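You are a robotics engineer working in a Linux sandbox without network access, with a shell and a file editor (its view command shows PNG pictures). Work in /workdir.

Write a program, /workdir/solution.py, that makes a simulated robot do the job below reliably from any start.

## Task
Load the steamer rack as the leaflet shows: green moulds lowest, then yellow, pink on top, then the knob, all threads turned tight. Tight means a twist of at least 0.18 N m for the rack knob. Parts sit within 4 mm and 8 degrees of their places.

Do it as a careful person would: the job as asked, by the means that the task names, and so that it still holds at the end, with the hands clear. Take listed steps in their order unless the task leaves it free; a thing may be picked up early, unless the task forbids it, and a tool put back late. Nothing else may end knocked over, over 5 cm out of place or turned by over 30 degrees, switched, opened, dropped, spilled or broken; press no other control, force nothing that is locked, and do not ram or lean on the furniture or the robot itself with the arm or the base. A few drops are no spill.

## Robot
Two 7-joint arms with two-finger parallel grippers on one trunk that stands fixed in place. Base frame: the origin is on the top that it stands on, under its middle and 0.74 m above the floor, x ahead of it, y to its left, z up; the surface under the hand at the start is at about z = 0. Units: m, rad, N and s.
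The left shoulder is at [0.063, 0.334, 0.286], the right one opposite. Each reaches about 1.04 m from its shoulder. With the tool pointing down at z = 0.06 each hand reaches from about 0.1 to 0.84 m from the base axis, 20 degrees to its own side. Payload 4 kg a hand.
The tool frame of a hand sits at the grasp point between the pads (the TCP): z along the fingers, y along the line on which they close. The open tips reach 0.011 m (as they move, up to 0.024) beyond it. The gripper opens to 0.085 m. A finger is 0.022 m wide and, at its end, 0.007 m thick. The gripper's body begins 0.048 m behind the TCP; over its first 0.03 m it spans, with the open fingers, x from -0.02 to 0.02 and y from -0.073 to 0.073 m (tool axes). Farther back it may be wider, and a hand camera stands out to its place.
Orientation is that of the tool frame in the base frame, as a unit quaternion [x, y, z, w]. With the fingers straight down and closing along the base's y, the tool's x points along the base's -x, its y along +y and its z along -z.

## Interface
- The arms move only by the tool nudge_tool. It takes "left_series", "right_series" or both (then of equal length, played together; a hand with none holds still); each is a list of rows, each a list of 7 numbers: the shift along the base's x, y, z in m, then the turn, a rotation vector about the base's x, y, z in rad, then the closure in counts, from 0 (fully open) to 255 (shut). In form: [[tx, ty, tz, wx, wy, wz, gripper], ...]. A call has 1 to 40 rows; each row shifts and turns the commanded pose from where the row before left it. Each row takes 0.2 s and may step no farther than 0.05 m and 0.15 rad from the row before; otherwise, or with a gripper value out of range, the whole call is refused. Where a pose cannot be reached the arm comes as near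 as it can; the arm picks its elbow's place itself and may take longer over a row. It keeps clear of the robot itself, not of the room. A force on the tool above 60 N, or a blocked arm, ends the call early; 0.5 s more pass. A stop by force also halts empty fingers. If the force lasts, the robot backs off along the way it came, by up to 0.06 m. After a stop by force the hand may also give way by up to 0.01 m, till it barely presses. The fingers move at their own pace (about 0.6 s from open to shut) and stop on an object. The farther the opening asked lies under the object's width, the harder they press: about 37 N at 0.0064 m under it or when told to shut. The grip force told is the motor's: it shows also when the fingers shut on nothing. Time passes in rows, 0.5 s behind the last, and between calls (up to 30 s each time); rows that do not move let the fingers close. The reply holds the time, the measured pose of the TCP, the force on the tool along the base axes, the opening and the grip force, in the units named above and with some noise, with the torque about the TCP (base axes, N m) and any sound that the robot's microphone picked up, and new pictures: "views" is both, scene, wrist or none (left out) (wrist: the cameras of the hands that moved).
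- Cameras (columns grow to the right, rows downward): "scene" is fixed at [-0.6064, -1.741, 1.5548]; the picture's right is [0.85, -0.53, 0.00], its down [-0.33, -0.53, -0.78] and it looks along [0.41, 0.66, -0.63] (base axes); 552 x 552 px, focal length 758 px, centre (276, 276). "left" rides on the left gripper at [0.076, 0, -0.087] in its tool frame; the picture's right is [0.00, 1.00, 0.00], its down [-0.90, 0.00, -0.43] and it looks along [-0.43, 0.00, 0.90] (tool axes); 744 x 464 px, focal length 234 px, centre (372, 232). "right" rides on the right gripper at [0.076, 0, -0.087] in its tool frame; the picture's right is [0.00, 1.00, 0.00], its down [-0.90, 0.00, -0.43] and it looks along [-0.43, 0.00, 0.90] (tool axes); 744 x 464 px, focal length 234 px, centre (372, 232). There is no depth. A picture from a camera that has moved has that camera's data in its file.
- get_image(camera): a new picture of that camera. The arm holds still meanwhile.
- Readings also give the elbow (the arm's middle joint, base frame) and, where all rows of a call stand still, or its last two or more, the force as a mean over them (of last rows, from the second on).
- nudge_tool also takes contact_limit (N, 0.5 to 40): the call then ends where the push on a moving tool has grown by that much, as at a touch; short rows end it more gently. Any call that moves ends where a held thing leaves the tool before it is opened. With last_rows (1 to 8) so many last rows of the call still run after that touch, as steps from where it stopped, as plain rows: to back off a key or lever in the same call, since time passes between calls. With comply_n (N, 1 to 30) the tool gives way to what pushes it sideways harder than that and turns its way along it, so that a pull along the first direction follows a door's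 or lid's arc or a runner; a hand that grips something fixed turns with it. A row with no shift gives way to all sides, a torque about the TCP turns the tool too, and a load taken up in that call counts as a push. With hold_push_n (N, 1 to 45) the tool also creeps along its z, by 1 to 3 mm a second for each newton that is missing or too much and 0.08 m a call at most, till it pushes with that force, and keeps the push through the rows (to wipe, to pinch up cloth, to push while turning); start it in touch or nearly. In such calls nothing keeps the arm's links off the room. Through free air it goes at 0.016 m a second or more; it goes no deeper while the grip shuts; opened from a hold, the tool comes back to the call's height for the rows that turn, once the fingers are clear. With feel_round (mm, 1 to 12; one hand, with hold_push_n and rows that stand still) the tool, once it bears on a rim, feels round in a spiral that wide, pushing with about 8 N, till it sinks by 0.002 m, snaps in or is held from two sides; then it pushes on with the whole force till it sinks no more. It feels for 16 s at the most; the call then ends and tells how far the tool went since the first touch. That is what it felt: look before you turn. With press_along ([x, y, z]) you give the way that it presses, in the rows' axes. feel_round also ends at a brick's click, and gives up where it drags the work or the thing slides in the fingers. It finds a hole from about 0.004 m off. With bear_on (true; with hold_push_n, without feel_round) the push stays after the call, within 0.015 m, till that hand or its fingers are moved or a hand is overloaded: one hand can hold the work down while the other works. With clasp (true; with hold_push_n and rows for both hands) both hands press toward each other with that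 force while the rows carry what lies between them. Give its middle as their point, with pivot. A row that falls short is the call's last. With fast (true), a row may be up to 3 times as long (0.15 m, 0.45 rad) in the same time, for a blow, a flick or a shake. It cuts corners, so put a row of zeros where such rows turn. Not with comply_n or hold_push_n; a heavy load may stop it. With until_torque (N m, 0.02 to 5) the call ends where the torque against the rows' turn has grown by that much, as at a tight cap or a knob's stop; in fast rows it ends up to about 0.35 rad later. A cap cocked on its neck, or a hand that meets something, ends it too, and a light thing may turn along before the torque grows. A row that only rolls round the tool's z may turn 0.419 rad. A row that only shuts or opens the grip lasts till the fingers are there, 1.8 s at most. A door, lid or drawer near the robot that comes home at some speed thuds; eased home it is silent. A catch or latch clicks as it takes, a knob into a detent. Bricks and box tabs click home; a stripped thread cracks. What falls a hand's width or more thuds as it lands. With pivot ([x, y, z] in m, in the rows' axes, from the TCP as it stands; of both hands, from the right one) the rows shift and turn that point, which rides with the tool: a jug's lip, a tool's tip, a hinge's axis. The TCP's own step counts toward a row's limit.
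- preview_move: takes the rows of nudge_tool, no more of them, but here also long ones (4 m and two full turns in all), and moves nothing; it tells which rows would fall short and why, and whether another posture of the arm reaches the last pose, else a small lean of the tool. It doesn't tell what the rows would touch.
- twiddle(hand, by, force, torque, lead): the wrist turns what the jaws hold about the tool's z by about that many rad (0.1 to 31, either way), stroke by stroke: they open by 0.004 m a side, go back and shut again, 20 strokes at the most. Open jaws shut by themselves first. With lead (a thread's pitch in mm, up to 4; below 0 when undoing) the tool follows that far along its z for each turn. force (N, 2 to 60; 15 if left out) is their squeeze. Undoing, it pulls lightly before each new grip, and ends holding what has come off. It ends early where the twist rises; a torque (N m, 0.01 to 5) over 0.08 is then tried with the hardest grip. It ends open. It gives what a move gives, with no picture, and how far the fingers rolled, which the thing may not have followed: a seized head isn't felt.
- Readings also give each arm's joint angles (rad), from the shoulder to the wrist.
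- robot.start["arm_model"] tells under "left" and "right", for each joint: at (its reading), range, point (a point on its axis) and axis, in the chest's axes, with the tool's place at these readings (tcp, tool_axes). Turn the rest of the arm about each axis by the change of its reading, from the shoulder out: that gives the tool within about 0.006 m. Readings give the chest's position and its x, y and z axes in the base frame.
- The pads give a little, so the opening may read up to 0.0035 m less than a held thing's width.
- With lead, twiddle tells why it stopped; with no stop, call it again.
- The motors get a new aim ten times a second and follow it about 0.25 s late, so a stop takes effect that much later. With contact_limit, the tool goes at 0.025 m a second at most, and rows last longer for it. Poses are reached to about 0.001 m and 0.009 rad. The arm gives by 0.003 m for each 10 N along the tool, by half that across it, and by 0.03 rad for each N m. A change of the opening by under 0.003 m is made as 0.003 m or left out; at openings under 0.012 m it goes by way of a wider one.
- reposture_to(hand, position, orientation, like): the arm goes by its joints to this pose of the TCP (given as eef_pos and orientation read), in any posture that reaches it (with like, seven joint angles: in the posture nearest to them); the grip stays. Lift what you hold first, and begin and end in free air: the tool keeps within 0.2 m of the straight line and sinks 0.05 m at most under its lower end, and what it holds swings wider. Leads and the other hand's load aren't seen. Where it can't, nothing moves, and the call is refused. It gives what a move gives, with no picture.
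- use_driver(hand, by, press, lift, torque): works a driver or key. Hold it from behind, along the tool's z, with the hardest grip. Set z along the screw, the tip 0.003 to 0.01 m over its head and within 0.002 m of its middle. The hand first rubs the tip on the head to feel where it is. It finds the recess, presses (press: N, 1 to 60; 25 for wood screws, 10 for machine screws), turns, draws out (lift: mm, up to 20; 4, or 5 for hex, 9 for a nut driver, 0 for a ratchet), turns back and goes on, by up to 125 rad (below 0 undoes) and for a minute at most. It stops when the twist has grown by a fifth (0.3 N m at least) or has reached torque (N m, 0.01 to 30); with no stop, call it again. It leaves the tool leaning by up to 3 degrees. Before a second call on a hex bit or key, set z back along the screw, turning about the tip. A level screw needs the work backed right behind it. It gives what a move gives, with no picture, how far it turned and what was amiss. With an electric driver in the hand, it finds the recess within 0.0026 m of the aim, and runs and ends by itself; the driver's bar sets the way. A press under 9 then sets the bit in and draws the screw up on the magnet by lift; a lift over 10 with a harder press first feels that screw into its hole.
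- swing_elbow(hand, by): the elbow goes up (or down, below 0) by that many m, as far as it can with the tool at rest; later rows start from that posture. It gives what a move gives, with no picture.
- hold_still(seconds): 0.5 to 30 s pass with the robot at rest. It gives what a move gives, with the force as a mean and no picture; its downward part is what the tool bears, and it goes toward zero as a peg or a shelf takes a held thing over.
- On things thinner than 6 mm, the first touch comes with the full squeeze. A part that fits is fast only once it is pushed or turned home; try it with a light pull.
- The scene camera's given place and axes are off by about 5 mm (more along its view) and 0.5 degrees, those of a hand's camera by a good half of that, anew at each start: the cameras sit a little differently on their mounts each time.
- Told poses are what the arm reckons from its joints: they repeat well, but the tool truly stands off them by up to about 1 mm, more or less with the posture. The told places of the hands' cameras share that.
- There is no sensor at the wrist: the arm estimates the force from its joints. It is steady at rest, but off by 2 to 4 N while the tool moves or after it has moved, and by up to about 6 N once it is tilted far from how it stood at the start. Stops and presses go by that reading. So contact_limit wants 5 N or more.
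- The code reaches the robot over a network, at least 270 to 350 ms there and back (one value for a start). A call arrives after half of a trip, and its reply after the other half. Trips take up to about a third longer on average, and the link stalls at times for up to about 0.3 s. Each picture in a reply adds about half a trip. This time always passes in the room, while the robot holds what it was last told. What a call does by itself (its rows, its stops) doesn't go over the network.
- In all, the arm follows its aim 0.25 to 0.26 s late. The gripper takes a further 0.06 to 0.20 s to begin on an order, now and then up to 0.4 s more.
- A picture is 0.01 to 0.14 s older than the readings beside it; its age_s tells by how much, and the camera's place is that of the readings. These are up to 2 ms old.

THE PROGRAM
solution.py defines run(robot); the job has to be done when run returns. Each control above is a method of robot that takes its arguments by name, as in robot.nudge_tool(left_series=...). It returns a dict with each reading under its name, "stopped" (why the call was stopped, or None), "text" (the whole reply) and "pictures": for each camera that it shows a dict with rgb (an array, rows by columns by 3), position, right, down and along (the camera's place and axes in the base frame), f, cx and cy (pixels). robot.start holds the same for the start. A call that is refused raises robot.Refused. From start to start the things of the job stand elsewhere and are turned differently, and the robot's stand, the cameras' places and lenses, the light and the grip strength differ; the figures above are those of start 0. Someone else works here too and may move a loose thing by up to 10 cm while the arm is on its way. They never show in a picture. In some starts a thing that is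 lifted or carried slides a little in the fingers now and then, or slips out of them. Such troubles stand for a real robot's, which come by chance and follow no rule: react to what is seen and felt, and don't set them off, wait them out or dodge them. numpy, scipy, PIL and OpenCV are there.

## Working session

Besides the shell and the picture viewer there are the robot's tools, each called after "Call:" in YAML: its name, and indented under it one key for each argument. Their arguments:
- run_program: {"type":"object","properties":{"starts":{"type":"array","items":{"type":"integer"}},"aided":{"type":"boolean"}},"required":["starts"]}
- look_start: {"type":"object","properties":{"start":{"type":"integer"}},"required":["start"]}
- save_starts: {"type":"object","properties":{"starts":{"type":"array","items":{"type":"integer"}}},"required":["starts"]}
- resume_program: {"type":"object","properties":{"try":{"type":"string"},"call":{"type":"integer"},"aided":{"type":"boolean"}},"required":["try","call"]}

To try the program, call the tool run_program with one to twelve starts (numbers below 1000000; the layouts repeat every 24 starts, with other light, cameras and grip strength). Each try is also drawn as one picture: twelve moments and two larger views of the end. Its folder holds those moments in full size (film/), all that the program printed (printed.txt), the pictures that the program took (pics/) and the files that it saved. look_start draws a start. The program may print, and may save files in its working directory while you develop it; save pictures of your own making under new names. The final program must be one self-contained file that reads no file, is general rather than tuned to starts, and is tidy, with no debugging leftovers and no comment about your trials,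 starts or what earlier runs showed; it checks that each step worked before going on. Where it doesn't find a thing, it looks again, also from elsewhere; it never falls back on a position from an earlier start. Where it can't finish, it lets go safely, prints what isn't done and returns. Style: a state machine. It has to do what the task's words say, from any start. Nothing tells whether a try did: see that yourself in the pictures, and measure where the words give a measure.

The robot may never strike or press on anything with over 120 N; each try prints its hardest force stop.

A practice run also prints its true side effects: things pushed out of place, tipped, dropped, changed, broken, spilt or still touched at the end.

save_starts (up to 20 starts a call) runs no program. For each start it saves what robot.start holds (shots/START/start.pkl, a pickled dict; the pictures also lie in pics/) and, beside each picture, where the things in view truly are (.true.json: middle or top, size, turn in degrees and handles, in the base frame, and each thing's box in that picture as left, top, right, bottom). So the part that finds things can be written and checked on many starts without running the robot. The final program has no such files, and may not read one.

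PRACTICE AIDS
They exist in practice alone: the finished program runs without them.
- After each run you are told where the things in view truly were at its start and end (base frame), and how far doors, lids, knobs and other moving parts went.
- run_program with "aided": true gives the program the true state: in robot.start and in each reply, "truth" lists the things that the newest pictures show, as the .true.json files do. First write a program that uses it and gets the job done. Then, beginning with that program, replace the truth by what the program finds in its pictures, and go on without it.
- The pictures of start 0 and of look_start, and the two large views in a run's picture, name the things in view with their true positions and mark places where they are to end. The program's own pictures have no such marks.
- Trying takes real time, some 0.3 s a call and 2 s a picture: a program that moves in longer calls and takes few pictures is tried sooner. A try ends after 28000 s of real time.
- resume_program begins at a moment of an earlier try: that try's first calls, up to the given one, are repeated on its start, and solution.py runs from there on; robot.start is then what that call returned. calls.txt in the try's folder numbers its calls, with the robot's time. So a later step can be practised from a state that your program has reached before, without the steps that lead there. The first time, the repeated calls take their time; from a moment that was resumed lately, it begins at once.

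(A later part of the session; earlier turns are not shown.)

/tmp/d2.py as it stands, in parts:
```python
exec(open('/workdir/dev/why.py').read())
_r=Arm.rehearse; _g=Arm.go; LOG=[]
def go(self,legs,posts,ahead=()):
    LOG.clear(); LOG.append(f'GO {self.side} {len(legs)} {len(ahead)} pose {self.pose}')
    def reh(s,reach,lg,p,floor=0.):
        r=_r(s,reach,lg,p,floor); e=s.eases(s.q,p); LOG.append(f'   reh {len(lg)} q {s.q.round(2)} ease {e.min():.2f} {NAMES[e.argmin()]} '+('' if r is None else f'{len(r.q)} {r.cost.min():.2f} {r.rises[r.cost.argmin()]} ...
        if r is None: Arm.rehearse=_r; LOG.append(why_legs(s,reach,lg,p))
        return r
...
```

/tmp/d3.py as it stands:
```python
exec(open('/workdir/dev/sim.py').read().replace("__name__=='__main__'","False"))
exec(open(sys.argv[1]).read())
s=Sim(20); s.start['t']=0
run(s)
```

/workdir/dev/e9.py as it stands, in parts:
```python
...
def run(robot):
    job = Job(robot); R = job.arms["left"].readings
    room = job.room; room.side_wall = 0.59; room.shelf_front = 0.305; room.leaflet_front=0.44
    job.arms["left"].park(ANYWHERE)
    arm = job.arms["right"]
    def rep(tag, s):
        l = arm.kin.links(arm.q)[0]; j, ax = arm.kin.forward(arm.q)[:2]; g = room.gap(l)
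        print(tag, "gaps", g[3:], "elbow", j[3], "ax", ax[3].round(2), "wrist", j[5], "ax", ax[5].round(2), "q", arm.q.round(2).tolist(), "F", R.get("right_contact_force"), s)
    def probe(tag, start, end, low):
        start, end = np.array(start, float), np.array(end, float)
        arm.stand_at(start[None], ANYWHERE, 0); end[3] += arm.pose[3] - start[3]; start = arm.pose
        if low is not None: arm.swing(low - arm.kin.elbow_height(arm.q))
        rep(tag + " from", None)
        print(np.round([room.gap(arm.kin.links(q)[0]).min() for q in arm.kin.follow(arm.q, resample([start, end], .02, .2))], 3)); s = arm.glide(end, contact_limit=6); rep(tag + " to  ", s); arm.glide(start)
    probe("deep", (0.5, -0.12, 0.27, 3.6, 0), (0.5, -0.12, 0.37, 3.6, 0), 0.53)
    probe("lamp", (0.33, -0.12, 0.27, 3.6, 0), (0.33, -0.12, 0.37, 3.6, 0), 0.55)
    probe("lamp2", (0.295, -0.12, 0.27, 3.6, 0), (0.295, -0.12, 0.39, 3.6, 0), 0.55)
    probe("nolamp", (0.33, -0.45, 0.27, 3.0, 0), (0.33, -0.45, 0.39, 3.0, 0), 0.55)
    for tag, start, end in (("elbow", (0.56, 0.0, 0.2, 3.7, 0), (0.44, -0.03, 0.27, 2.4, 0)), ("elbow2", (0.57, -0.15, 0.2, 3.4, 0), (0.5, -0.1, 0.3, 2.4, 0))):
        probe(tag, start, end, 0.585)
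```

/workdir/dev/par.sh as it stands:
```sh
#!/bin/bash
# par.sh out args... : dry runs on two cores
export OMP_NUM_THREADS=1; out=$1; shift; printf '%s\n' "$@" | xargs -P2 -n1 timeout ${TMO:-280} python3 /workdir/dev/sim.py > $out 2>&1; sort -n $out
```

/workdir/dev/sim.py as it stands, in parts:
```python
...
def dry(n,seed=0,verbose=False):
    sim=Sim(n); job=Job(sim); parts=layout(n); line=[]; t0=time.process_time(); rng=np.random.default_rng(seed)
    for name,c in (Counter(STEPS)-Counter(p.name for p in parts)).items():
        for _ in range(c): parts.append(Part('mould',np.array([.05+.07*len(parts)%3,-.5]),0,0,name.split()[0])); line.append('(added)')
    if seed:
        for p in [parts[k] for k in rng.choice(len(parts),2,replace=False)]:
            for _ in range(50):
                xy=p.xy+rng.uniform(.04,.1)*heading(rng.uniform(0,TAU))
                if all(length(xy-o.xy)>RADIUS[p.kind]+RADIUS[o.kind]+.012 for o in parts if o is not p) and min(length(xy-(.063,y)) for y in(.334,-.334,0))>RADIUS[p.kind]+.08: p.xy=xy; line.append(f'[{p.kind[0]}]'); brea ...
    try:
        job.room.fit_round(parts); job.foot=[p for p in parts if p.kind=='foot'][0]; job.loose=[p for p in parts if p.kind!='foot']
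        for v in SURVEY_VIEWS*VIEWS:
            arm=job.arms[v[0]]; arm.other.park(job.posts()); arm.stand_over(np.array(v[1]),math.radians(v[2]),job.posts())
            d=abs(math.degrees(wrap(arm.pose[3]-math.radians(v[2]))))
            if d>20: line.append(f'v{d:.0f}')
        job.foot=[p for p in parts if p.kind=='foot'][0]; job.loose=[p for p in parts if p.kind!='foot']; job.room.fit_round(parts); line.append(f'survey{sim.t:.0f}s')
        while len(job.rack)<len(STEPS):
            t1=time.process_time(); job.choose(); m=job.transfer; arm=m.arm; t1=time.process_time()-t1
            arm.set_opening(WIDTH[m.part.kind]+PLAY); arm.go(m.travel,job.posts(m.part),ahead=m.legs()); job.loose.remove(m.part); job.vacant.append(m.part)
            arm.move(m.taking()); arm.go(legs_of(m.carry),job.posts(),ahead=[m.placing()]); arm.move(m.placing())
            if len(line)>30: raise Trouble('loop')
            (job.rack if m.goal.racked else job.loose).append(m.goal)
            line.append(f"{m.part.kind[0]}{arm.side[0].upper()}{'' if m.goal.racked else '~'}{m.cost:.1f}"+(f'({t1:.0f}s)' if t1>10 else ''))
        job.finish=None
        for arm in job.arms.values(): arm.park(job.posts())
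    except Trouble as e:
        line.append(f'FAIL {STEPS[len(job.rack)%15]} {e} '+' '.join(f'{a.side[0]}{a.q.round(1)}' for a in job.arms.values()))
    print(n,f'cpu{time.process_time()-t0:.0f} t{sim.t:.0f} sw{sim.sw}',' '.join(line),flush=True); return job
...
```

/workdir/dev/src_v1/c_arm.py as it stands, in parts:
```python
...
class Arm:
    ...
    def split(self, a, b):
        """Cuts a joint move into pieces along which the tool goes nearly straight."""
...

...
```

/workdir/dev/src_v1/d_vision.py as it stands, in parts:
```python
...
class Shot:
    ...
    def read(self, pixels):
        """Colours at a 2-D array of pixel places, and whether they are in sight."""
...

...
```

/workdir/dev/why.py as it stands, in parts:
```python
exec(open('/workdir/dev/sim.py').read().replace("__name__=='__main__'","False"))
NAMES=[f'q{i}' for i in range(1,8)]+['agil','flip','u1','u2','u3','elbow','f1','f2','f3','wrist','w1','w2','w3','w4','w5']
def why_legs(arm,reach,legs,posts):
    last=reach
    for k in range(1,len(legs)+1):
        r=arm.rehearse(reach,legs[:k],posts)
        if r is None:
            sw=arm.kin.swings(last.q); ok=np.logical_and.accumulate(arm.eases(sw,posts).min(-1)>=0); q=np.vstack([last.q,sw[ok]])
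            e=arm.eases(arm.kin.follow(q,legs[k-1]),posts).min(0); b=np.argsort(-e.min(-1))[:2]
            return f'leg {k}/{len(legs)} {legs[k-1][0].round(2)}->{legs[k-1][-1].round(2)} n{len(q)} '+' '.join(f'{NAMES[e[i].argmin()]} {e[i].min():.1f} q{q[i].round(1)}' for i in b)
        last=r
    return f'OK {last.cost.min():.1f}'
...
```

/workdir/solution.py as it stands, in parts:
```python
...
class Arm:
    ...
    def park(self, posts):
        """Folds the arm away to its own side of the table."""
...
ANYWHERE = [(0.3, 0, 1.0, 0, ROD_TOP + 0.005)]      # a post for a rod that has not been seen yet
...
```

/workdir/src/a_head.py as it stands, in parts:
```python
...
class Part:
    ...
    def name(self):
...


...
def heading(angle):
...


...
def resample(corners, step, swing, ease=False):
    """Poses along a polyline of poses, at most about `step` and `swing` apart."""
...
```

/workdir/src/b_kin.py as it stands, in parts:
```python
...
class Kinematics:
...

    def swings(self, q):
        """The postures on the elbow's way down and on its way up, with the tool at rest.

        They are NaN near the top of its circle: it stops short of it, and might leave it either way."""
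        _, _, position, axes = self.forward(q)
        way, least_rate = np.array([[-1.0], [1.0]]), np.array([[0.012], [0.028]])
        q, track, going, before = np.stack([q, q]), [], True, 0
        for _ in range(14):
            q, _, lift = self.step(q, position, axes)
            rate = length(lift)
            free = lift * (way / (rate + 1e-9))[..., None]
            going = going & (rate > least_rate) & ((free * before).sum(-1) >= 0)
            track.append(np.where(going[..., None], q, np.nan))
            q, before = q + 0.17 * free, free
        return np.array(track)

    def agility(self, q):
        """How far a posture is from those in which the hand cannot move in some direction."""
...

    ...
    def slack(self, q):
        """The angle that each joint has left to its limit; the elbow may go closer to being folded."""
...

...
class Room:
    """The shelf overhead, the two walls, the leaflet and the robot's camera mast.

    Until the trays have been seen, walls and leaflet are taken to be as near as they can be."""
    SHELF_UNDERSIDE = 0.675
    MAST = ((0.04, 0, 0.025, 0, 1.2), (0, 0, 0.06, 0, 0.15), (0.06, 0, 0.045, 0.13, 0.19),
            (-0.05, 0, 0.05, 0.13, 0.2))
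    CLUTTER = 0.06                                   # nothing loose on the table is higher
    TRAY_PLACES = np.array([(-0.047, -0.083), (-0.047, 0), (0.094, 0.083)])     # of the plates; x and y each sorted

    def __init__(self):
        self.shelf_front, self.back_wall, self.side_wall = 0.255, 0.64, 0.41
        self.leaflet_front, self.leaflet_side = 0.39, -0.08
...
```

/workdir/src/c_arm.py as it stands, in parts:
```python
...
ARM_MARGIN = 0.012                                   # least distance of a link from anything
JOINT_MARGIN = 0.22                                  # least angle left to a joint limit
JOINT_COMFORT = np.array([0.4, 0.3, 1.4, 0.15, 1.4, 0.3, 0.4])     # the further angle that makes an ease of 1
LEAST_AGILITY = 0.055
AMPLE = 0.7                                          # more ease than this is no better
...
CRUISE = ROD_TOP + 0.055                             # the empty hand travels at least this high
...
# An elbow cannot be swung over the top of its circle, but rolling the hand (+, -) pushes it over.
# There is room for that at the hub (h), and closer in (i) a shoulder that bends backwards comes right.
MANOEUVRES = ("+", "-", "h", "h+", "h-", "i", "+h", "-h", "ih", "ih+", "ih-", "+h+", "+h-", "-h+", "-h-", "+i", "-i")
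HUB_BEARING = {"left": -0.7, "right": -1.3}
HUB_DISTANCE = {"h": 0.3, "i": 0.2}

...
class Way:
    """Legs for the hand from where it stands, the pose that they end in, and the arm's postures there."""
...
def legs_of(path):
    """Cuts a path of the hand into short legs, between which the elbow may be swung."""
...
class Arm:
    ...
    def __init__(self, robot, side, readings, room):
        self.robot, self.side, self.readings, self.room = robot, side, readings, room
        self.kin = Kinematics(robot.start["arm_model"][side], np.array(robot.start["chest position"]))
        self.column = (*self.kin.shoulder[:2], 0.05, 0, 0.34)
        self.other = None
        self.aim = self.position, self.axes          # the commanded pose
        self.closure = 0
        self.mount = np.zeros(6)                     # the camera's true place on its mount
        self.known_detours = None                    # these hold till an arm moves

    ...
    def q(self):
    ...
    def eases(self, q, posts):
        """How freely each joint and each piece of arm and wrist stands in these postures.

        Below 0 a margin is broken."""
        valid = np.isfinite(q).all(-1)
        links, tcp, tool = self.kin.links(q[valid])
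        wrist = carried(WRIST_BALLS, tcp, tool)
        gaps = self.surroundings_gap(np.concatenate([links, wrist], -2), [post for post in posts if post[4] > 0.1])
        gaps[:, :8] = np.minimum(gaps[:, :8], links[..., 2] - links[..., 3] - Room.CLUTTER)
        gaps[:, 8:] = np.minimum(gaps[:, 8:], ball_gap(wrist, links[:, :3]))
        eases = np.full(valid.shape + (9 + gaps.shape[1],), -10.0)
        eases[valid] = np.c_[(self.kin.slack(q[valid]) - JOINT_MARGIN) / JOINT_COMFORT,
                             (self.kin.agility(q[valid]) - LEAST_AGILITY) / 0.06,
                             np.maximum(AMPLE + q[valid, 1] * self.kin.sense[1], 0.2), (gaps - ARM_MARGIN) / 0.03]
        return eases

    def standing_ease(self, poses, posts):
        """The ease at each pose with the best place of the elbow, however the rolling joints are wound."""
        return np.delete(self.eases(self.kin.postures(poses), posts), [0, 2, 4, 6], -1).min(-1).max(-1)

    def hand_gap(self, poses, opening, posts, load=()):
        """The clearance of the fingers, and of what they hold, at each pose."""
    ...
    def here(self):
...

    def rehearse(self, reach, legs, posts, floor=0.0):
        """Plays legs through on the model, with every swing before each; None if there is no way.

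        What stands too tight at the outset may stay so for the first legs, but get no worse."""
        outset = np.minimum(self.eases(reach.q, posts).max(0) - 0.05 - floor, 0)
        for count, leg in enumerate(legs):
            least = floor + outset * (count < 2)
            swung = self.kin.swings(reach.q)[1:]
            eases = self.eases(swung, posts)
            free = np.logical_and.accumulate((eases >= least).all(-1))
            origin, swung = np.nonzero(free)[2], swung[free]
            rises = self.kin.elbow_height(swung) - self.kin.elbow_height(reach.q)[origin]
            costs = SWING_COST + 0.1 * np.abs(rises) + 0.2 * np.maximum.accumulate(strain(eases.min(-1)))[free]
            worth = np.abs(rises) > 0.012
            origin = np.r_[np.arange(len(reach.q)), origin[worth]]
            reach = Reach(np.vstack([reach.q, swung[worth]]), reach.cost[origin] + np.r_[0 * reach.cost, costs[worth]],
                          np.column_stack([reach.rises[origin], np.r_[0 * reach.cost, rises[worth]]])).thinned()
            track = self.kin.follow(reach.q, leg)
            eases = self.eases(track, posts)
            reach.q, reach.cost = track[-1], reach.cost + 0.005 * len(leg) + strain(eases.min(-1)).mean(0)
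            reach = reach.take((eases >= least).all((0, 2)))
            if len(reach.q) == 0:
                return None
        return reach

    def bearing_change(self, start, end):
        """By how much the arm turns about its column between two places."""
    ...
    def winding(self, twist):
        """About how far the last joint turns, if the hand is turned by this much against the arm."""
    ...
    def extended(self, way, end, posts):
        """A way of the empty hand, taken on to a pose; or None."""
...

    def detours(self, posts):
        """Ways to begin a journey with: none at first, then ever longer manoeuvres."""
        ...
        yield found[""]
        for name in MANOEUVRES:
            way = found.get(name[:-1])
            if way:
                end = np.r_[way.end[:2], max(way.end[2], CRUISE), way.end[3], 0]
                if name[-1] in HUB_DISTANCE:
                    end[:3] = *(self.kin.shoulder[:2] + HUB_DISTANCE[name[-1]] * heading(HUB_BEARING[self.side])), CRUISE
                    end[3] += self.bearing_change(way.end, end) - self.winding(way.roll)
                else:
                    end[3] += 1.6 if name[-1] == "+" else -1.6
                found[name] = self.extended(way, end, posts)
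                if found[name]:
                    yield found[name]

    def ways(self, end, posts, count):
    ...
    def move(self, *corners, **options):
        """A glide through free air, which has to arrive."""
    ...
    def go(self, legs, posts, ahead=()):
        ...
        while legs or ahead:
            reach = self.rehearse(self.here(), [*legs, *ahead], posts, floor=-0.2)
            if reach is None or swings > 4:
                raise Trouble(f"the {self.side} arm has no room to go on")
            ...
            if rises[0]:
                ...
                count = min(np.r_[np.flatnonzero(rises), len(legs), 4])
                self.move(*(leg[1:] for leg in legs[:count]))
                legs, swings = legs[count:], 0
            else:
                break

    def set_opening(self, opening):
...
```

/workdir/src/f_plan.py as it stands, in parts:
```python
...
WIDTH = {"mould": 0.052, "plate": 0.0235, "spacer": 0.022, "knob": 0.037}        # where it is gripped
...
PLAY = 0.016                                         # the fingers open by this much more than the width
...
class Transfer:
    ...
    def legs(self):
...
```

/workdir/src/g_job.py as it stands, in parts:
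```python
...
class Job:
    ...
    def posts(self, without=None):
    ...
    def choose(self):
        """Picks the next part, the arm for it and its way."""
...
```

```bash
cd /workdir; python3 - <<'E'
s=open('dev/e9.py').read()
s=s.replace('''    for tag, start, end in (("elbow", (0.56, 0.0, 0.2, 3.7, 0), (0.44, -0.03, 0.27, 2.4, 0)), ("elbow2", (0.57, -0.15, 0.2, 3.4, 0), (0.5, -0.1, 0.3, 2.4, 0))):''','''    for tag, start, end in (("elbow", (0.54, 0.0, 0.22, 3.7, 0), (0.44, -0.03, 0.29, 2.6, 0)), ("elbow2", (0.53, -0.1, 0.22, 3.4, 0), (0.5, -0.1, 0.32, 2.0, 0)), ("elbow3", (0.54, 0.0, 0.22, 3.7, 0), (0.44, -0.03, 0.29, 4.6, 0)), ("elbow4", (0.53, -0.1, 0.22, 3.4, 0), (0.5, -0.1, 0.32, 4.8, 0))):''').replace("room.leaflet_front=0.44","room.leaflet_front=0.48").replace("0.585","0.595")
open('dev/e9.py','w').write(s)
E
cd /tmp; OMP_NUM_THREADS=1 timeout 500 python3 /tmp/d3.py /workdir/dev/e9.py | cut -c1-230 | tail -12
```

```text
elbow from gaps [0.017 0.046 0.06  0.06  0.045] elbow [ 0.326 -0.221  0.593] ax [-0.63  0.72  0.28] wrist [ 0.54 -0.    0.53] ax [-0.7   0.71  0.  ] q [0.41, 0.76, -0.42, 1.08, 0.29, 1.36, -0.22] F [0.0, 0.0, 0.0] None
[ 0.017  0.004 -0.008 -0.014 -0.012 -0.009 -0.014 -0.011]
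elbow to   gaps [ 0.023 -0.011 -0.006  0.011  0.02 ] elbow [ 0.218 -0.242  0.666] ax [-0.66  0.75  0.09] wrist [ 0.44 -0.03  0.6 ] ax [-0.67  0.74  0.  ] q [0.54, 0.45, -0.2, 1.35, 0.09, 1.36, -1.28] F [0.0, 0.0, 0.0] None
elbow2 from gaps [0.018 0.046 0.06  0.06  0.055] elbow [ 0.348 -0.348  0.592] ax [-0.57  0.59  0.57] wrist [ 0.53 -0.1   0.53] ax [-0.8   0.61  0.  ] q [-0.04, 0.77, -0.97, 1.33, 0.62, 1.36, -0.66] F [0.0, 0.0, 0.0] None
[ 0.018  0.008 -0.001 -0.009 -0.016 -0.022 -0.026 -0.026 -0.023]
elbow2 to   gaps [-0.023 -0.021 -0.012 -0.007 -0.01 ] elbow [ 0.271 -0.315  0.649] ax [-0.62  0.72  0.32] wrist [ 0.5  -0.1   0.63] ax [-0.67  0.74  0.  ] q [0.1, 0.54, -0.68, 1.21, 0.33, 1.5, -1.88] F [0.0, 0.0, 0.0] None
elbow3 from gaps [0.017 0.046 0.06  0.06  0.045] elbow [ 0.326 -0.222  0.593] ax [-0.63  0.72  0.28] wrist [ 0.54 -0.    0.53] ax [-0.71  0.71  0.  ] q [0.41, 0.76, -0.42, 1.08, 0.29, 1.36, -0.22] F [0.0, 0.0, 0.0] None
[ 0.017  0.007 -0.003 -0.012 -0.018 -0.021 -0.021 -0.017]
elbow3 to   gaps [-0.017 -0.016  0.001  0.014  0.02 ] elbow [ 0.263 -0.284  0.652] ax [-0.73  0.6   0.32] wrist [ 0.44 -0.03  0.6 ] ax [-0.81  0.59  0.  ] q [0.25, 0.53, -0.7, 1.34, 0.33, 1.4, 0.52] F [0.0, 0.0, 0.0] None
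elbow4 from gaps [0.013 0.043 0.06  0.06  0.055] elbow [ 0.343 -0.344  0.597] ax [-0.57  0.61  0.55] wrist [ 0.53 -0.1   0.53] ax [-0.78  0.62  0.  ] q [-0.02, 0.75, -0.93, 1.33, 0.59, 1.34, -0.64] F [0.0, 0.0, 0.0] None
[ 0.013  0.013  0.012  0.012  0.012  0.013  0.014  0.003 -0.009]
elbow4 to   gaps [ 0.015  0.02   0.015  0.006 -0.01 ] elbow [ 0.343 -0.37   0.595] ax [-0.67  0.33  0.67] wrist [ 0.5  -0.1   0.63] ax [-0.86  0.52  0.  ] q [-0.11, 0.76, -1.31, 1.2, 0.73, 1.67, 0.63] F [0.0, 0.0, 0.0] None
```

```bash
cd /workdir; python3 - <<'E'
s=open('dev/e9.py').read()
a=s.index('    for tag, start, end in')
s=s[:a]+'''    arm.park(ANYWHERE); arm = job.arms["left"]
    for tag, start, end in (("elbow", (0.56, 0.2, 0.22, 0, 0), (0.48, 0.2, 0.29, 1.2, 0)), ("elbow2", (0.56, 0.2, 0.22, 0, 0), (0.48, 0.2, 0.29, -1.2, 0)), ("elbow3", (0.56, 0.3, 0.22, 0, 0), (0.47, 0.25, 0.27, -1.4, 0))):
        try: probe(tag, start, end, 0.595)
        except Trouble as e: print(e)
'''
s=s.replace('R.get("right_contact_force")','R.get(arm.side + "_contact_force")')
open('dev/e9.py','w').write(s)
E
cat src/*.py dev/e9.py > solution.py; cd /tmp; OMP_NUM_THREADS=1 timeout 500 python3 /tmp/d3.py /workdir/dev/e9.py | cut -c1-230 | tail -9
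```

```text
elbow from gaps [0.016 0.045 0.06  0.06  0.025] elbow [0.335 0.41  0.594] ax [ 0.45  0.69 -0.57] wrist [0.56 0.2  0.53] ax [0.67 0.74 0.  ] q [-0.25, 0.76, -0.98, 1.36, 0.63, 1.35, 2.41] F [0.0, 0.0, 0.0] None
[ 0.016  0.003 -0.01  -0.019 -0.021 -0.014 -0.02  -0.025]
elbow to   gaps [ 0.012 -0.025 -0.007  0.01   0.02 ] elbow [0.228 0.375 0.669] ax [ 0.47  0.83 -0.3 ] wrist [0.48 0.2  0.6 ] ax [0.55 0.83 0.  ] q [-0.22, 0.44, -0.78, 1.49, 0.31, 1.34, 1.35] F [0.0, 0.0, 0.0] None
elbow2 from gaps [0.014 0.043 0.06  0.06  0.025] elbow [0.333 0.407 0.596] ax [ 0.44  0.7  -0.56] wrist [0.56 0.2  0.53] ax [0.66 0.75 0.  ] q [-0.25, 0.75, -0.97, 1.36, 0.62, 1.34, 2.42] F [0.0, 0.0, 0.0] None
[ 0.014  0.01   0.006  0.003  0.001 -0.001 -0.001 -0.001]
elbow2 to   gaps [-0.001  0.014  0.021  0.024  0.02 ] elbow [0.295 0.454 0.612] ax [ 0.6   0.49 -0.63] wrist [0.48 0.2  0.6 ] ax [0.8 0.6 0. ] q [-0.45, 0.7, -1.38, 1.48, 0.69, 1.52, 3.42] F [0.0, 0.0, 0.0] None
elbow3 from gaps [0.015 0.045 0.06  0.06  0.025] elbow [0.307 0.475 0.595] ax [ 0.32  0.73 -0.6 ] wrist [0.56 0.3  0.53] ax [0.55 0.83 0.  ] q [-0.5, 0.76, -1.06, 1.42, 0.67, 1.35, 2.55] F [0.0, 0.0, 0.0] None
[0.015 0.014 0.013 0.012 0.013 0.014 0.015 0.017 0.019]
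elbow3 to   gaps [0.019 0.034 0.041 0.044 0.04 ] elbow [0.288 0.506 0.593] ax [ 0.56  0.46 -0.69] wrist [0.47 0.25 0.58] ax [0.81 0.59 0.  ] q [-0.62, 0.77, -1.52, 1.6, 0.77, 1.52, 3.6] F [0.0, 0.0, 0.0] None
```

```bash
cd /workdir; python3 - <<'E'
s=open('dev/e9.py').read()
s=s.replace('(0.48, 0.2, 0.29, -1.2, 0)','(0.52, 0.2, 0.3, 2.0, 0)').replace('(0.47, 0.25, 0.27, -1.4, 0)','(0.5, 0.35, 0.3, 2.4, 0)')
open('dev/e9.py','w').write(s)
E
cat src/*.py dev/e9.py > solution.py; cd /tmp; OMP_NUM_THREADS=1 timeout 500 python3 /tmp/d3.py /workdir/dev/e9.py | cut -c1-230 | tail -6
```

```text
elbow2 from gaps [0.014 0.043 0.06  0.06  0.025] elbow [0.333 0.407 0.596] ax [ 0.44  0.7  -0.56] wrist [0.56 0.2  0.53] ax [0.66 0.75 0.  ] q [-0.25, 0.75, -0.97, 1.36, 0.62, 1.34, 2.42] F [0.0, 0.0, 0.0] None
[ 0.014  0.005 -0.003 -0.01  -0.017 -0.022 -0.024 -0.023 -0.021 -0.017 -0.022 -0.026]
elbow2 to   gaps [-0.006 -0.026 -0.009  0.004  0.01 ] elbow [0.247 0.347 0.662] ax [ 0.41  0.88 -0.23] wrist [0.52 0.2  0.61] ax [0.45 0.89 0.  ] q [-0.06, 0.47, -0.53, 1.34, 0.24, 1.4, 0.67] F [0.0, 0.0, 0.0] None
elbow3 from gaps [0.013 0.043 0.06  0.06  0.025] elbow [0.306 0.472 0.597] ax [ 0.32  0.74 -0.59] wrist [0.56 0.3  0.53] ax [0.55 0.84 0.  ] q [-0.49, 0.75, -1.05, 1.42, 0.65, 1.34, 2.56] F [0.0, 0.0, 0.0] None
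[ 0.013  0.005 -0.002 -0.006 -0.008 -0.006 -0.003 -0.009 -0.014 -0.019 -0.022 -0.022 -0.02  -0.017]
elbow3 to   gaps [ 0.043 -0.017 -0.017  0.     0.01 ] elbow [0.197 0.397 0.678] ax [ 0.09  0.98 -0.19] wrist [0.5  0.35 0.61] ax [0.13 0.99 0.  ] q [-0.42, 0.38, -0.54, 1.47, 0.19, 1.35, 0.61] F [0.0, 0.0, 0.0] None
```

Call:
run_program:
  starts: [20]
  aided: true

```text
start 20: the program ran to its end; ended at 98 s after 42 calls; force stops 0; side effects: pressed on make shelves with the arm or base; picture: runs/018_start20/film.png
truly, at the start (base frame, m): steamer rack foot middle [0.261, 0.006, 0.081], turned 17.0 degrees; steamer plate middle [0.258, 0.367, 0.014], turned -90.0 degrees; green cake mould middle [0.308, -0.24, 0.021], turned -90.0 degrees; green cake mould middle [0.386, -0.318, 0.021], turned -90.0 degrees; rack spacer middle [0.279, 0.511, 0.013], turned 95.0 degrees; steamer plate middle [0.258, 0.203, 0.014], turned -90.0 degrees; yellow cake mould middle [0.308, -0.162, 0.021], turned -90.0 degrees; yellow cake mould middle [0.407, -0.241, 0.021], turned -129.0 degrees; rack spacer middle [0.394, 0.384, 0.017], turned 87.0 degrees; steamer plate middle [0.399, 0.285, 0.014], turned -90.0 degrees; pink cake mould middle [0.23, -0.24, 0.021], turned -90.0 degrees; pink cake mould middle [0.308, -0.318, 0.021], turned -90.0 degrees; pink cake mould middle [0.386, -0.162, 0.021], turned -90.0 degrees; rack knob middle [0.384, 0.162, 0.024], turned -9.0 degrees; steamer leaflet middle [0.562, -0.32, 0.133], turned -91.0 degrees; mould tray middle [0.308, -0.24, 0.007], turned -90.0 degrees
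truly, at the end (base frame, m): steamer rack foot middle [0.261, 0.006, 0.081], turned 17.0 degrees; steamer plate middle [0.258, 0.367, 0.014], turned -90.0 degrees; green cake mould middle [0.308, -0.24, 0.021], turned -90.0 degrees; green cake mould middle [0.211, -0.154, 0.021], turned 153.0 degrees; green cake mould middle [0.386, -0.318, 0.021], turned -90.0 degrees; rack spacer middle [0.279, 0.511, 0.013], turned 95.0 degrees; steamer plate middle [0.258, 0.203, 0.014], turned -90.0 degrees; yellow cake mould middle [0.093, -0.225, 0.017], turned -176.0 degrees; yellow cake mould middle [0.308, -0.162, 0.021], turned -90.0 degrees; yellow cake mould middle [0.407, -0.241, 0.021], turned -129.0 degrees; rack spacer middle [0.394, 0.384, 0.017], turned 87.0 degrees; steamer plate middle [0.399, 0.285, 0.014], turned -90.0 degrees; pink cake mould middle [0.23, -0.24, 0.021], turned -90.0 degrees; pink cake mould middle [0.308, -0.318, 0.021], turned -90.0 degrees; pink cake mould middle [0.386, -0.162, 0.021], turned -90.0 degrees; rack knob middle [0.384, 0.162, 0.024], turned -9.0 degrees
0.016  0.    -0.022] elbow [ 0.345 -0.428  0.58 ] ax [-0.72 -0.15  0.68] wrist [ 0.331 -0.12   0.642] ax [-1.   -0.03  0.01] q [-0.28, 0.81, -1.92, 1.66, 0.76, 1.77, -1.14] F [0.1, -1.3, -0.5] stopped in row 5 (right hand): the arm was blocked (forearm on something outside); the commanded pose is now the measured one
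lamp2 from gaps [0.06  0.06  0.06  0.056 0.041] elbow [ 0.38  -0.422  0.544] ax [-0.63 -0.24  0.74] wrist [ 0.295 -0.121  0.58 ] ax [-0.97 -0.26  0.  ] q [-0.24, 0.92, -1.96, 1.89, 0.83, 1.67, -1.37] F [-0.9, -0.3, -2.2] None
[ 0.041  0.024  0.007 -0.01  -0.026 -0.041 -0.045 -0.045]
lamp2 to   gaps [ 0.028  0.026  0.014 -0.001 -0.022] elbow [ 0.344 -0.425  0.582] ax [-0.72 -0.23  0.66] wrist [ 0.295 -0.121  0.644] ax [-0.99 -0.14  0.01] q [-0.27, 0.8, -2.0, 1.73, 0.72, 1.77, -1.25] F [-0.3, 0.5, 0.8] stopped in row 5 (right hand): the arm was blocked (forearm on something outside); the commanded pose is now the measured one
nolamp from gaps [0.06  0.06  0.06  0.06  0.041] elbow [ 0.098 -0.661  0.543] ax [-0.51  0.47  0.72] wrist [ 0.329 -0.452  0.579] ax [-0.66  0.75  0.  ] q [-1.41, 0.93, -2.01, 1.94, 0.81, 1.67, -0.86] F [1.0, -1.5, -0.3] None
[ 0.04   0.023  0.006 -0.011 -0.028 -0.045 -0.062 -0.079]
nolamp to   gaps [ 0.06   0.06   0.06   0.014 -0.022] elbow [ 0.081 -0.633  0.578] ax [-0.54  0.55  0.64] wrist [ 0.329 -0.451  0.642] ax [-0.58  0.82  0.01] q [-1.45, 0.82, -2.06, 1.78, 0.71, 1.78, -0.75] F [-0.5, -0.5, -0.1] stopped in row 5 (right hand): the arm was blocked (forearm on something outside); the commanded pose is now the measured one
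elbow from gaps [0.012 0.042 0.06  0.06  0.023] elbow [0.333 0.404 0.598] ax [ 0.44  0.71 -0.55] wrist [0.562 0.199 0.529] ax [ 0.65  0.76 -0.  ] q [-0.24, 0.75, -0.94, 1.35, 0.6, 1.35, 2.43] F [-0.4, -0.4, 0.4] None
[ 0.011 -0.001 -0.013 -0.021 -0.021 -0.013 -0.022 -0.025]
elbow to   gaps [-0.018  0.016  0.042  0.06   0.053] elbow [0.296 0.392 0.629] ax [ 0.44  0.79 -0.44] wrist [0.532 0.204 0.541] ax [ 0.59  0.8  -0.05] q [-0.23, 0.63, -0.84, 1.44, 0.42, 1.31, 1.87] F [-0.4, -1.4, 0.6] stopped in row 8 (left hand): the arm was blocked (upper arm on something outside); the commanded pose is now the measured one
the left elbow was stopped: stopped (left hand): the arm was blocked (upper arm on something outside); the commanded pose is now the measured one
the left elbow was stopped: stopped (left hand): the arm was blocked (upper arm on something outside); the commanded pose is now the measured one
```

```bash
cd /workdir; python3 - <<'E'
s=open('src/b_kin.py').read()
s=s.replace("SHELF_UNDERSIDE = 0.675","SHELF_UNDERSIDE = 0.688")
s=s.replace("def swings(self, q):","def swings(self, q, leeway):")
s=s.replace("np.array([[0.012], [0.028]])","np.array([[0.02], [0.034]]) - 0.03 * leeway")
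open('src/b_kin.py','w').write(s)
s=open('src/c_arm.py').read()
s=s.replace('''JOINT_COMFORT = np.array([0.4, 0.3, 1.4, 0.15, 1.4, 0.3, 0.4])     # the further angle that makes an ease of 1
''','')
a=s.index('        eases = np.full(valid.shape + (9'); b=s.index('        return eases\n')
s=s[:a]+'''        slack = self.kin.slack(q[valid]) - JOINT_MARGIN
        untangled = np.minimum(slack[:, [2, 4]].min(1) / 1.4, AMPLE + q[valid, 1] * self.kin.sense[1])
        eases = np.full(valid.shape + (9 + gaps.shape[1],), -10.0)
        eases[valid] = np.c_[slack / 0.25, np.maximum(untangled, 0.2),
                             (self.kin.agility(q[valid]) - LEAST_AGILITY) / 0.06, (gaps - ARM_MARGIN) / 0.03]
'''+s[b:]
s=s.replace("[0, 2, 4, 6], -1).min(-1).max(-1)","[0, 2, 4, 6, 7], -1).min(-1).max(-1)")
s=s.replace("def rehearse(self, reach, legs, posts, floor=0.0):","def rehearse(self, reach, legs, posts, leeway=0.0):")
s=s.replace("- 0.05 - floor, 0)","- 0.05 + leeway, 0)").replace("least = floor + outset * (count < 2)","least = outset * (count < 2) - leeway").replace("self.kin.swings(reach.q)[1:]","self.kin.swings(reach.q, leeway)[1:]")
s=s.replace('''            reach = self.rehearse(self.here(), [*legs, *ahead], posts, floor=-0.2)
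''','''            reach = (self.rehearse(self.here(), [*legs, *ahead], posts, leeway=0.15)
                     or self.rehearse(self.here(), [*legs, *ahead], posts, leeway=0.35))
''')
s=s.replace('''                self.move(*(leg[1:] for leg in legs[:count]))
''','''                self.move(*(leg[1:] for leg in legs[:count]))
                self.trail += legs[:count]
''')
s=s.replace('''        self.known_detours = None                    # these''','''        self.trail = []                              # the legs that it has come by
        self.known_detours = None                    # these''')
s=s.replace('''        for name in MANOEUVRES:
            way = found.get(name[:-1])
            if way:
                end = np.r_[way.end[:2], max(way.end[2], CRUISE), way.end[3], 0]
                if name[-1] in HUB_DISTANCE:
                    end[:3] = *(self.kin.shoulder[:2] + HUB_DISTANCE[name[-1]] * heading(HUB_BEARING[self.side])), CRUISE
                    end[3] += self.bearing_change(way.end, end) - self.winding(way.roll)
                else:
                    end[3] += 1.6 if name[-1] == "+" else -1.6
                found[name] = self.extended(way, end, posts)
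                if found[name]:
                    yield found[name]
''','''        for name in MANOEUVRES:
            found[name] = found.get(name[:-1]) and self.manoeuvred(found[name[:-1]], name, posts)
            if found[name]:
                yield found[name]
''')
s=s.replace('''    def detours(self, posts):''','''    def manoeuvred(self, way, name, posts):
        """A way, taken on by the last letter of a manoeuvre; or None."""
        end = np.r_[way.end[:2], max(way.end[2], CRUISE), way.end[3], 0]
        if name[-1] == "b":
            path = np.vstack([way.end, *(leg[::-1] for leg in self.trail[::-1][3 * len(name) - 3:3 * len(name)])])
            path[:, 3] = np.unwrap(path[:, 3])
            clear = len(path) > 1 and self.hand_gap(resample(path, 0.015, 0.1), self.opening, posts).min() > 0.005
            reach = clear and self.rehearse(way.reach, legs_of(path), posts, leeway=0.1)
            return Way(way.legs + legs_of(path), path[-1], reach) if reach else None
        if name[-1] in HUB_DISTANCE:
            end[:3] = *(self.kin.shoulder[:2] + HUB_DISTANCE[name[-1]] * heading(HUB_BEARING[self.side])), CRUISE
            end[3] += self.bearing_change(way.end, end) - self.winding(way.roll)
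        else:
            end[3] += 1.6 if name[-1] == "+" else -1.6
        return self.extended(way, end, posts)

    def detours(self, posts):''')
s=s.replace('''comes right.
MANOEUVRES = ("+", "-", "h", "h+", "h-", "i", "+h", "-h", "ih", "ih+", "ih-", "+h+", "+h-", "-h+", "-h-", "+i", "-i")
''','''comes right.
# Out of a dead end the hand goes back (b) the way it came.
MANOEUVRES = "+ - h b h+ h- i +h -h bh bb bbh ih ih+ ih- +h+ +h- -h+ -h- bh+ bh- +i -i bi bbb".split()
''')
open('src/c_arm.py','w').write(s)
s=open('dev/why.py').read()
s=s.replace("['agil','flip',","['flip','agil',").replace("arm.kin.swings(last.q)","arm.kin.swings(last.q,0)")
open('dev/why.py','w').write(s)
s=open('dev/sim.py').read()
a=s.index("            t1=time.process_time(); job.choose()"); b=s.index("job.loose.remove(m.part)")
s=s[:a]+'''            t1=time.process_time()
            try:
                job.choose(); m=job.transfer; arm=m.arm; t1=time.process_time()-t1
                arm.set_opening(WIDTH[m.part.kind]+PLAY); arm.go(m.travel,job.posts(m.part),ahead=m.legs())
            except Trouble as e:
                if 'no room' not in str(e) or line.count('re')>3: raise
                line.append('re'); continue
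            '''+s[b:]
open('dev/sim.py','w').write(s)
E
sed -i 's/floor=0.)/leeway=0.)/; s/p,floor)/p,leeway)/' /tmp/d2.py; timeout 570 dev/par.sh /tmp/a.txt 0 17 1 3 2 4 6 10; cat /tmp/a.txt | wc -l
```

```text
0 cpu46 t395 sw18 survey0s pL1.5 mR0.7 mR0.5 mR0.5 sL1.2 pL1.1 mR0.6 mR0.3 mR0.3 sL0.9 pL1.4 mR0.4 mR0.3 mR0.4 kL0.7
1 cpu11 t26 sw2 survey0s pL0.8 FAIL green mould the left arm finds no way to where it should stand l[ 0.8  0.9 -0.5  1.  -0.3  1.5  2. ] r[ 0.5 -0.4  1.6  2.1  0.4  1.   2.5]
2 cpu122 t360 sw28 survey0s pL1.6 mR0.4 mR0.7 mR1.2 sL4.2 pL2.1 mR0.6 mR0.6 mR0.3 sL3.8 pL2.7 mR0.5 mR0.2 FAIL pink mould no way was found to bring a pink mould to the rack l[ 0.5  0.8  2.   2.2  2.4 -1.4 -0.6] r[-2.3  1.  -2.   2.1  0.9  1.6  0.7]
3 cpu75 t410 sw17 survey0s pL0.6 mR0.6 mR0.3 mR0.8 sL0.9 pL0.9 mR0.9(28s) mR0.3 mR0.4 sL0.9(11s) pL1.1 mR0.3 mR0.3 mR0.3 kL1.4
4 cpu54 t477 sw31 survey0s pL1.2 mR0.9 mR1.0 mR0.5 sL1.0 pR1.0 mR1.0 mR0.4 mR0.4 sL1.0 pR0.9 mR0.6 mR0.3 mR0.2 kL~0.8 kL0.7
6 cpu89 t228 sw9 survey0s pR0.6(33s) mR0.3 mR0.8 mR1.0 sL~2.2 sR0.7 pR1.1(12s) mR0.2 mR0.3 FAIL yellow mould no way was found to bring a yellow mould to the rack l[-2.7 -0.2 -1.7  2.1 -0.3  1.  -2.7] r[-2.2  1.1 -2.   2.1  0.9  1.7  1. ]
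10 cpu32 t392 sw16 survey0s pL0.7 mR1.7 mR0.4 re mR1.4 sL1.1 pL1.1 mR0.4 mR0.3 mR0.5 sL1.1 pL1.6 mR0.3 mR0.3 mR0.5 kL0.5
17 cpu178 t494 sw40 survey0s pL3.9(14s) mR2.4(79s) mR3.2(17s) mL0.7 sL2.2(11s) pR1.0(28s) mR0.4 mR0.4 mR0.4 sL1.9 pR0.6(11s) mR0.9 mR0.4 mR0.6 kL0.7
8
```

```bash
cd /workdir; ls; wc -l src/*.py dev/*.py; cat src/a_head.py
```

```text
dev
pics
runs
shots
solution.py
src
start0
summ.py
summ2.py
   129 src/a_head.py
   210 src/b_kin.py
   374 src/c_arm.py
   133 src/d_vision.py
   116 src/e_fit.py
   200 src/f_plan.py
   403 src/g_job.py
    66 dev/ba1.py
    42 dev/base.py
    67 dev/dbg.py
    36 dev/e1.py
    37 dev/e2.py
    18 dev/e3.py
    28 dev/e4.py
     6 dev/e5.py
    15 dev/e6.py
    32 dev/e7.py
    31 dev/e8.py
    23 dev/e9.py
    16 dev/kin0.py
    12 dev/layouts.py
    13 dev/mont.py
    37 dev/off.py
    11 dev/show.py
    63 dev/sim.py
    26 dev/t_ba.py
    14 dev/t_col.py
    14 dev/t_det.py
     9 dev/t_knob.py
     9 dev/t_mask.py
    34 dev/t_plan.py
    41 dev/t_prof.py
    14 dev/t_rod.py
    23 dev/t_survey.py
     6 dev/t_x.py
    25 dev/vis.py
    22 dev/why.py
  2355 total
"""Loads the steamer rack as its leaflet shows.

Order of work: plate, three green moulds, spacer, plate, three yellow moulds, spacer, plate,
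three pink moulds, knob.  Every part is round, so it is found and measured by fitting circles
to the hand cameras' pictures.  Every move is first played through on a model of arms and room.
Lengths are in m and angles in rad, in the base frame unless a comment says otherwise.
"""
import math
from collections import Counter
from copy import copy
from dataclasses import dataclass, field, replace
from itertools import islice, tee

import cv2
import numpy as np
from scipy.optimize import least_squares
from scipy.spatial.transform import Rotation

TAU = 2 * math.pi
UP = np.array([0.0, 0.0, 1.0])

# ---------------------------------------------------------------------------------- the parts

MOULD_COLOURS = ("green", "yellow", "pink")          # from the lowest tier to the top one
RADIUS = {"mould": 0.026, "plate": 0.075, "spacer": 0.011, "knob": 0.019, "foot": 0.07}
HEIGHT = {"mould": 0.034, "plate": 0.020, "spacer": 0.026, "knob": 0.040, "foot": 0.162}
TRAY_FLOOR = 0.004
SHEET = 0.003                                        # thickness of a plate
HUB_RADIUS, BORE_RADIUS, ROD_RADIUS = 0.012, 0.00575, 0.005
HOLE_RADIUS, HOLE_OFFSET = 0.023, 0.046
VENT_RADIUS = 0.0027
VENTS = ((0.034, 0.0), (0.048, 0.0), (0.062, 0.0), (0.066, 0.2443), (0.066, -0.2443))
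COLLAR_TOP = 0.034                                   # the lowest plate rests here
TIER = HEIGHT["plate"] + HEIGHT["spacer"]
MOULD_SEAT = 0.019                                   # a seated mould's rim above its plate's underside
ROD_TOP = HEIGHT["foot"]


class Trouble(Exception):
    """A step did not work out; the state machine decides what to do about it."""


@dataclass(eq=False)
class Part:
    kind: str
    xy: np.ndarray
    base: float = 0.0                                # height of its underside
    yaw: float = 0.0                                 # plates: the way from the hub to a hole
    colour: str = ""
    views: list = field(default_factory=list)        # pictures taken since it has stood there

    @property
    def top(self):
        return self.base + HEIGHT[self.kind]

    @property
    def racked(self):
        """Whether it is up on the rack, and not on the table or a tray."""
        return self.base > 0.012

    @property
    def name(self):
        return f"{self.colour} {self.kind}".strip()


# ------------------------------------------------------------------------------ small geometry

def wrap(angle, period=TAU):
    return (angle + period / 2) % period - period / 2


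def heading(angle):
    return np.stack([np.cos(angle), np.sin(angle)], -1)


def bearing(vector):
    return np.arctan2(vector[..., 1], vector[..., 0])


def length(vector):
    return np.sqrt(np.einsum("...i,...i", vector, vector))


def cross(a, b):
    return a[..., [1, 2, 0]] * b[..., [2, 0, 1]] - a[..., [2, 0, 1]] * b[..., [1, 2, 0]]


def turn(axis, angle):
    """Rotation matrices about the x (0), y (1) or z (2) axis."""
    angle = np.asarray(angle, float)
    i, j = (axis + 1) % 3, (axis + 2) % 3
    matrix = np.zeros(angle.shape + (3, 3))
    matrix[..., axis, axis] = 1
    matrix[..., i, i] = matrix[..., j, j] = np.cos(angle)
    matrix[..., j, i] = np.sin(angle)
    matrix[..., i, j] = -np.sin(angle)
    return matrix


def transposed(matrix):
    return np.swapaxes(matrix, -1, -2)


def tool_axes(pose):
    """A pose is (x, y, z, azimuth, tilt).  The fingers close level and across the azimuth; the
    wrist leans by the tilt towards the azimuth, and the camera is on the side away from it."""
    return turn(2, pose[..., 3]) @ turn(1, pose[..., 4]) @ np.diag([-1.0, 1.0, -1.0])


def resample(corners, step, swing, ease=False):
    """Poses along a polyline of poses, at most about `step` and `swing` apart."""
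    corners = np.asarray(corners, float)
    delta = np.diff(corners, axis=0)
    cost = np.maximum(length(delta[:, :3]) / step, length(delta[:, 3:]) / swing) + 1e-9
    reach = np.r_[0, np.cumsum(cost)]
    share = np.linspace(0, 1, math.ceil(reach[-1] * (1.5 if ease else 1)) + 1)
    if ease:
        share = share * share * (3 - 2 * share)
    return np.stack([np.interp(share * reach[-1], reach, column) for column in corners.T], -1)


def raised(pose, by):
    return pose + np.array([0, 0, by, 0, 0])


def turned(pose, by):
    return pose + np.array([0, 0, 0, by, 0])
```

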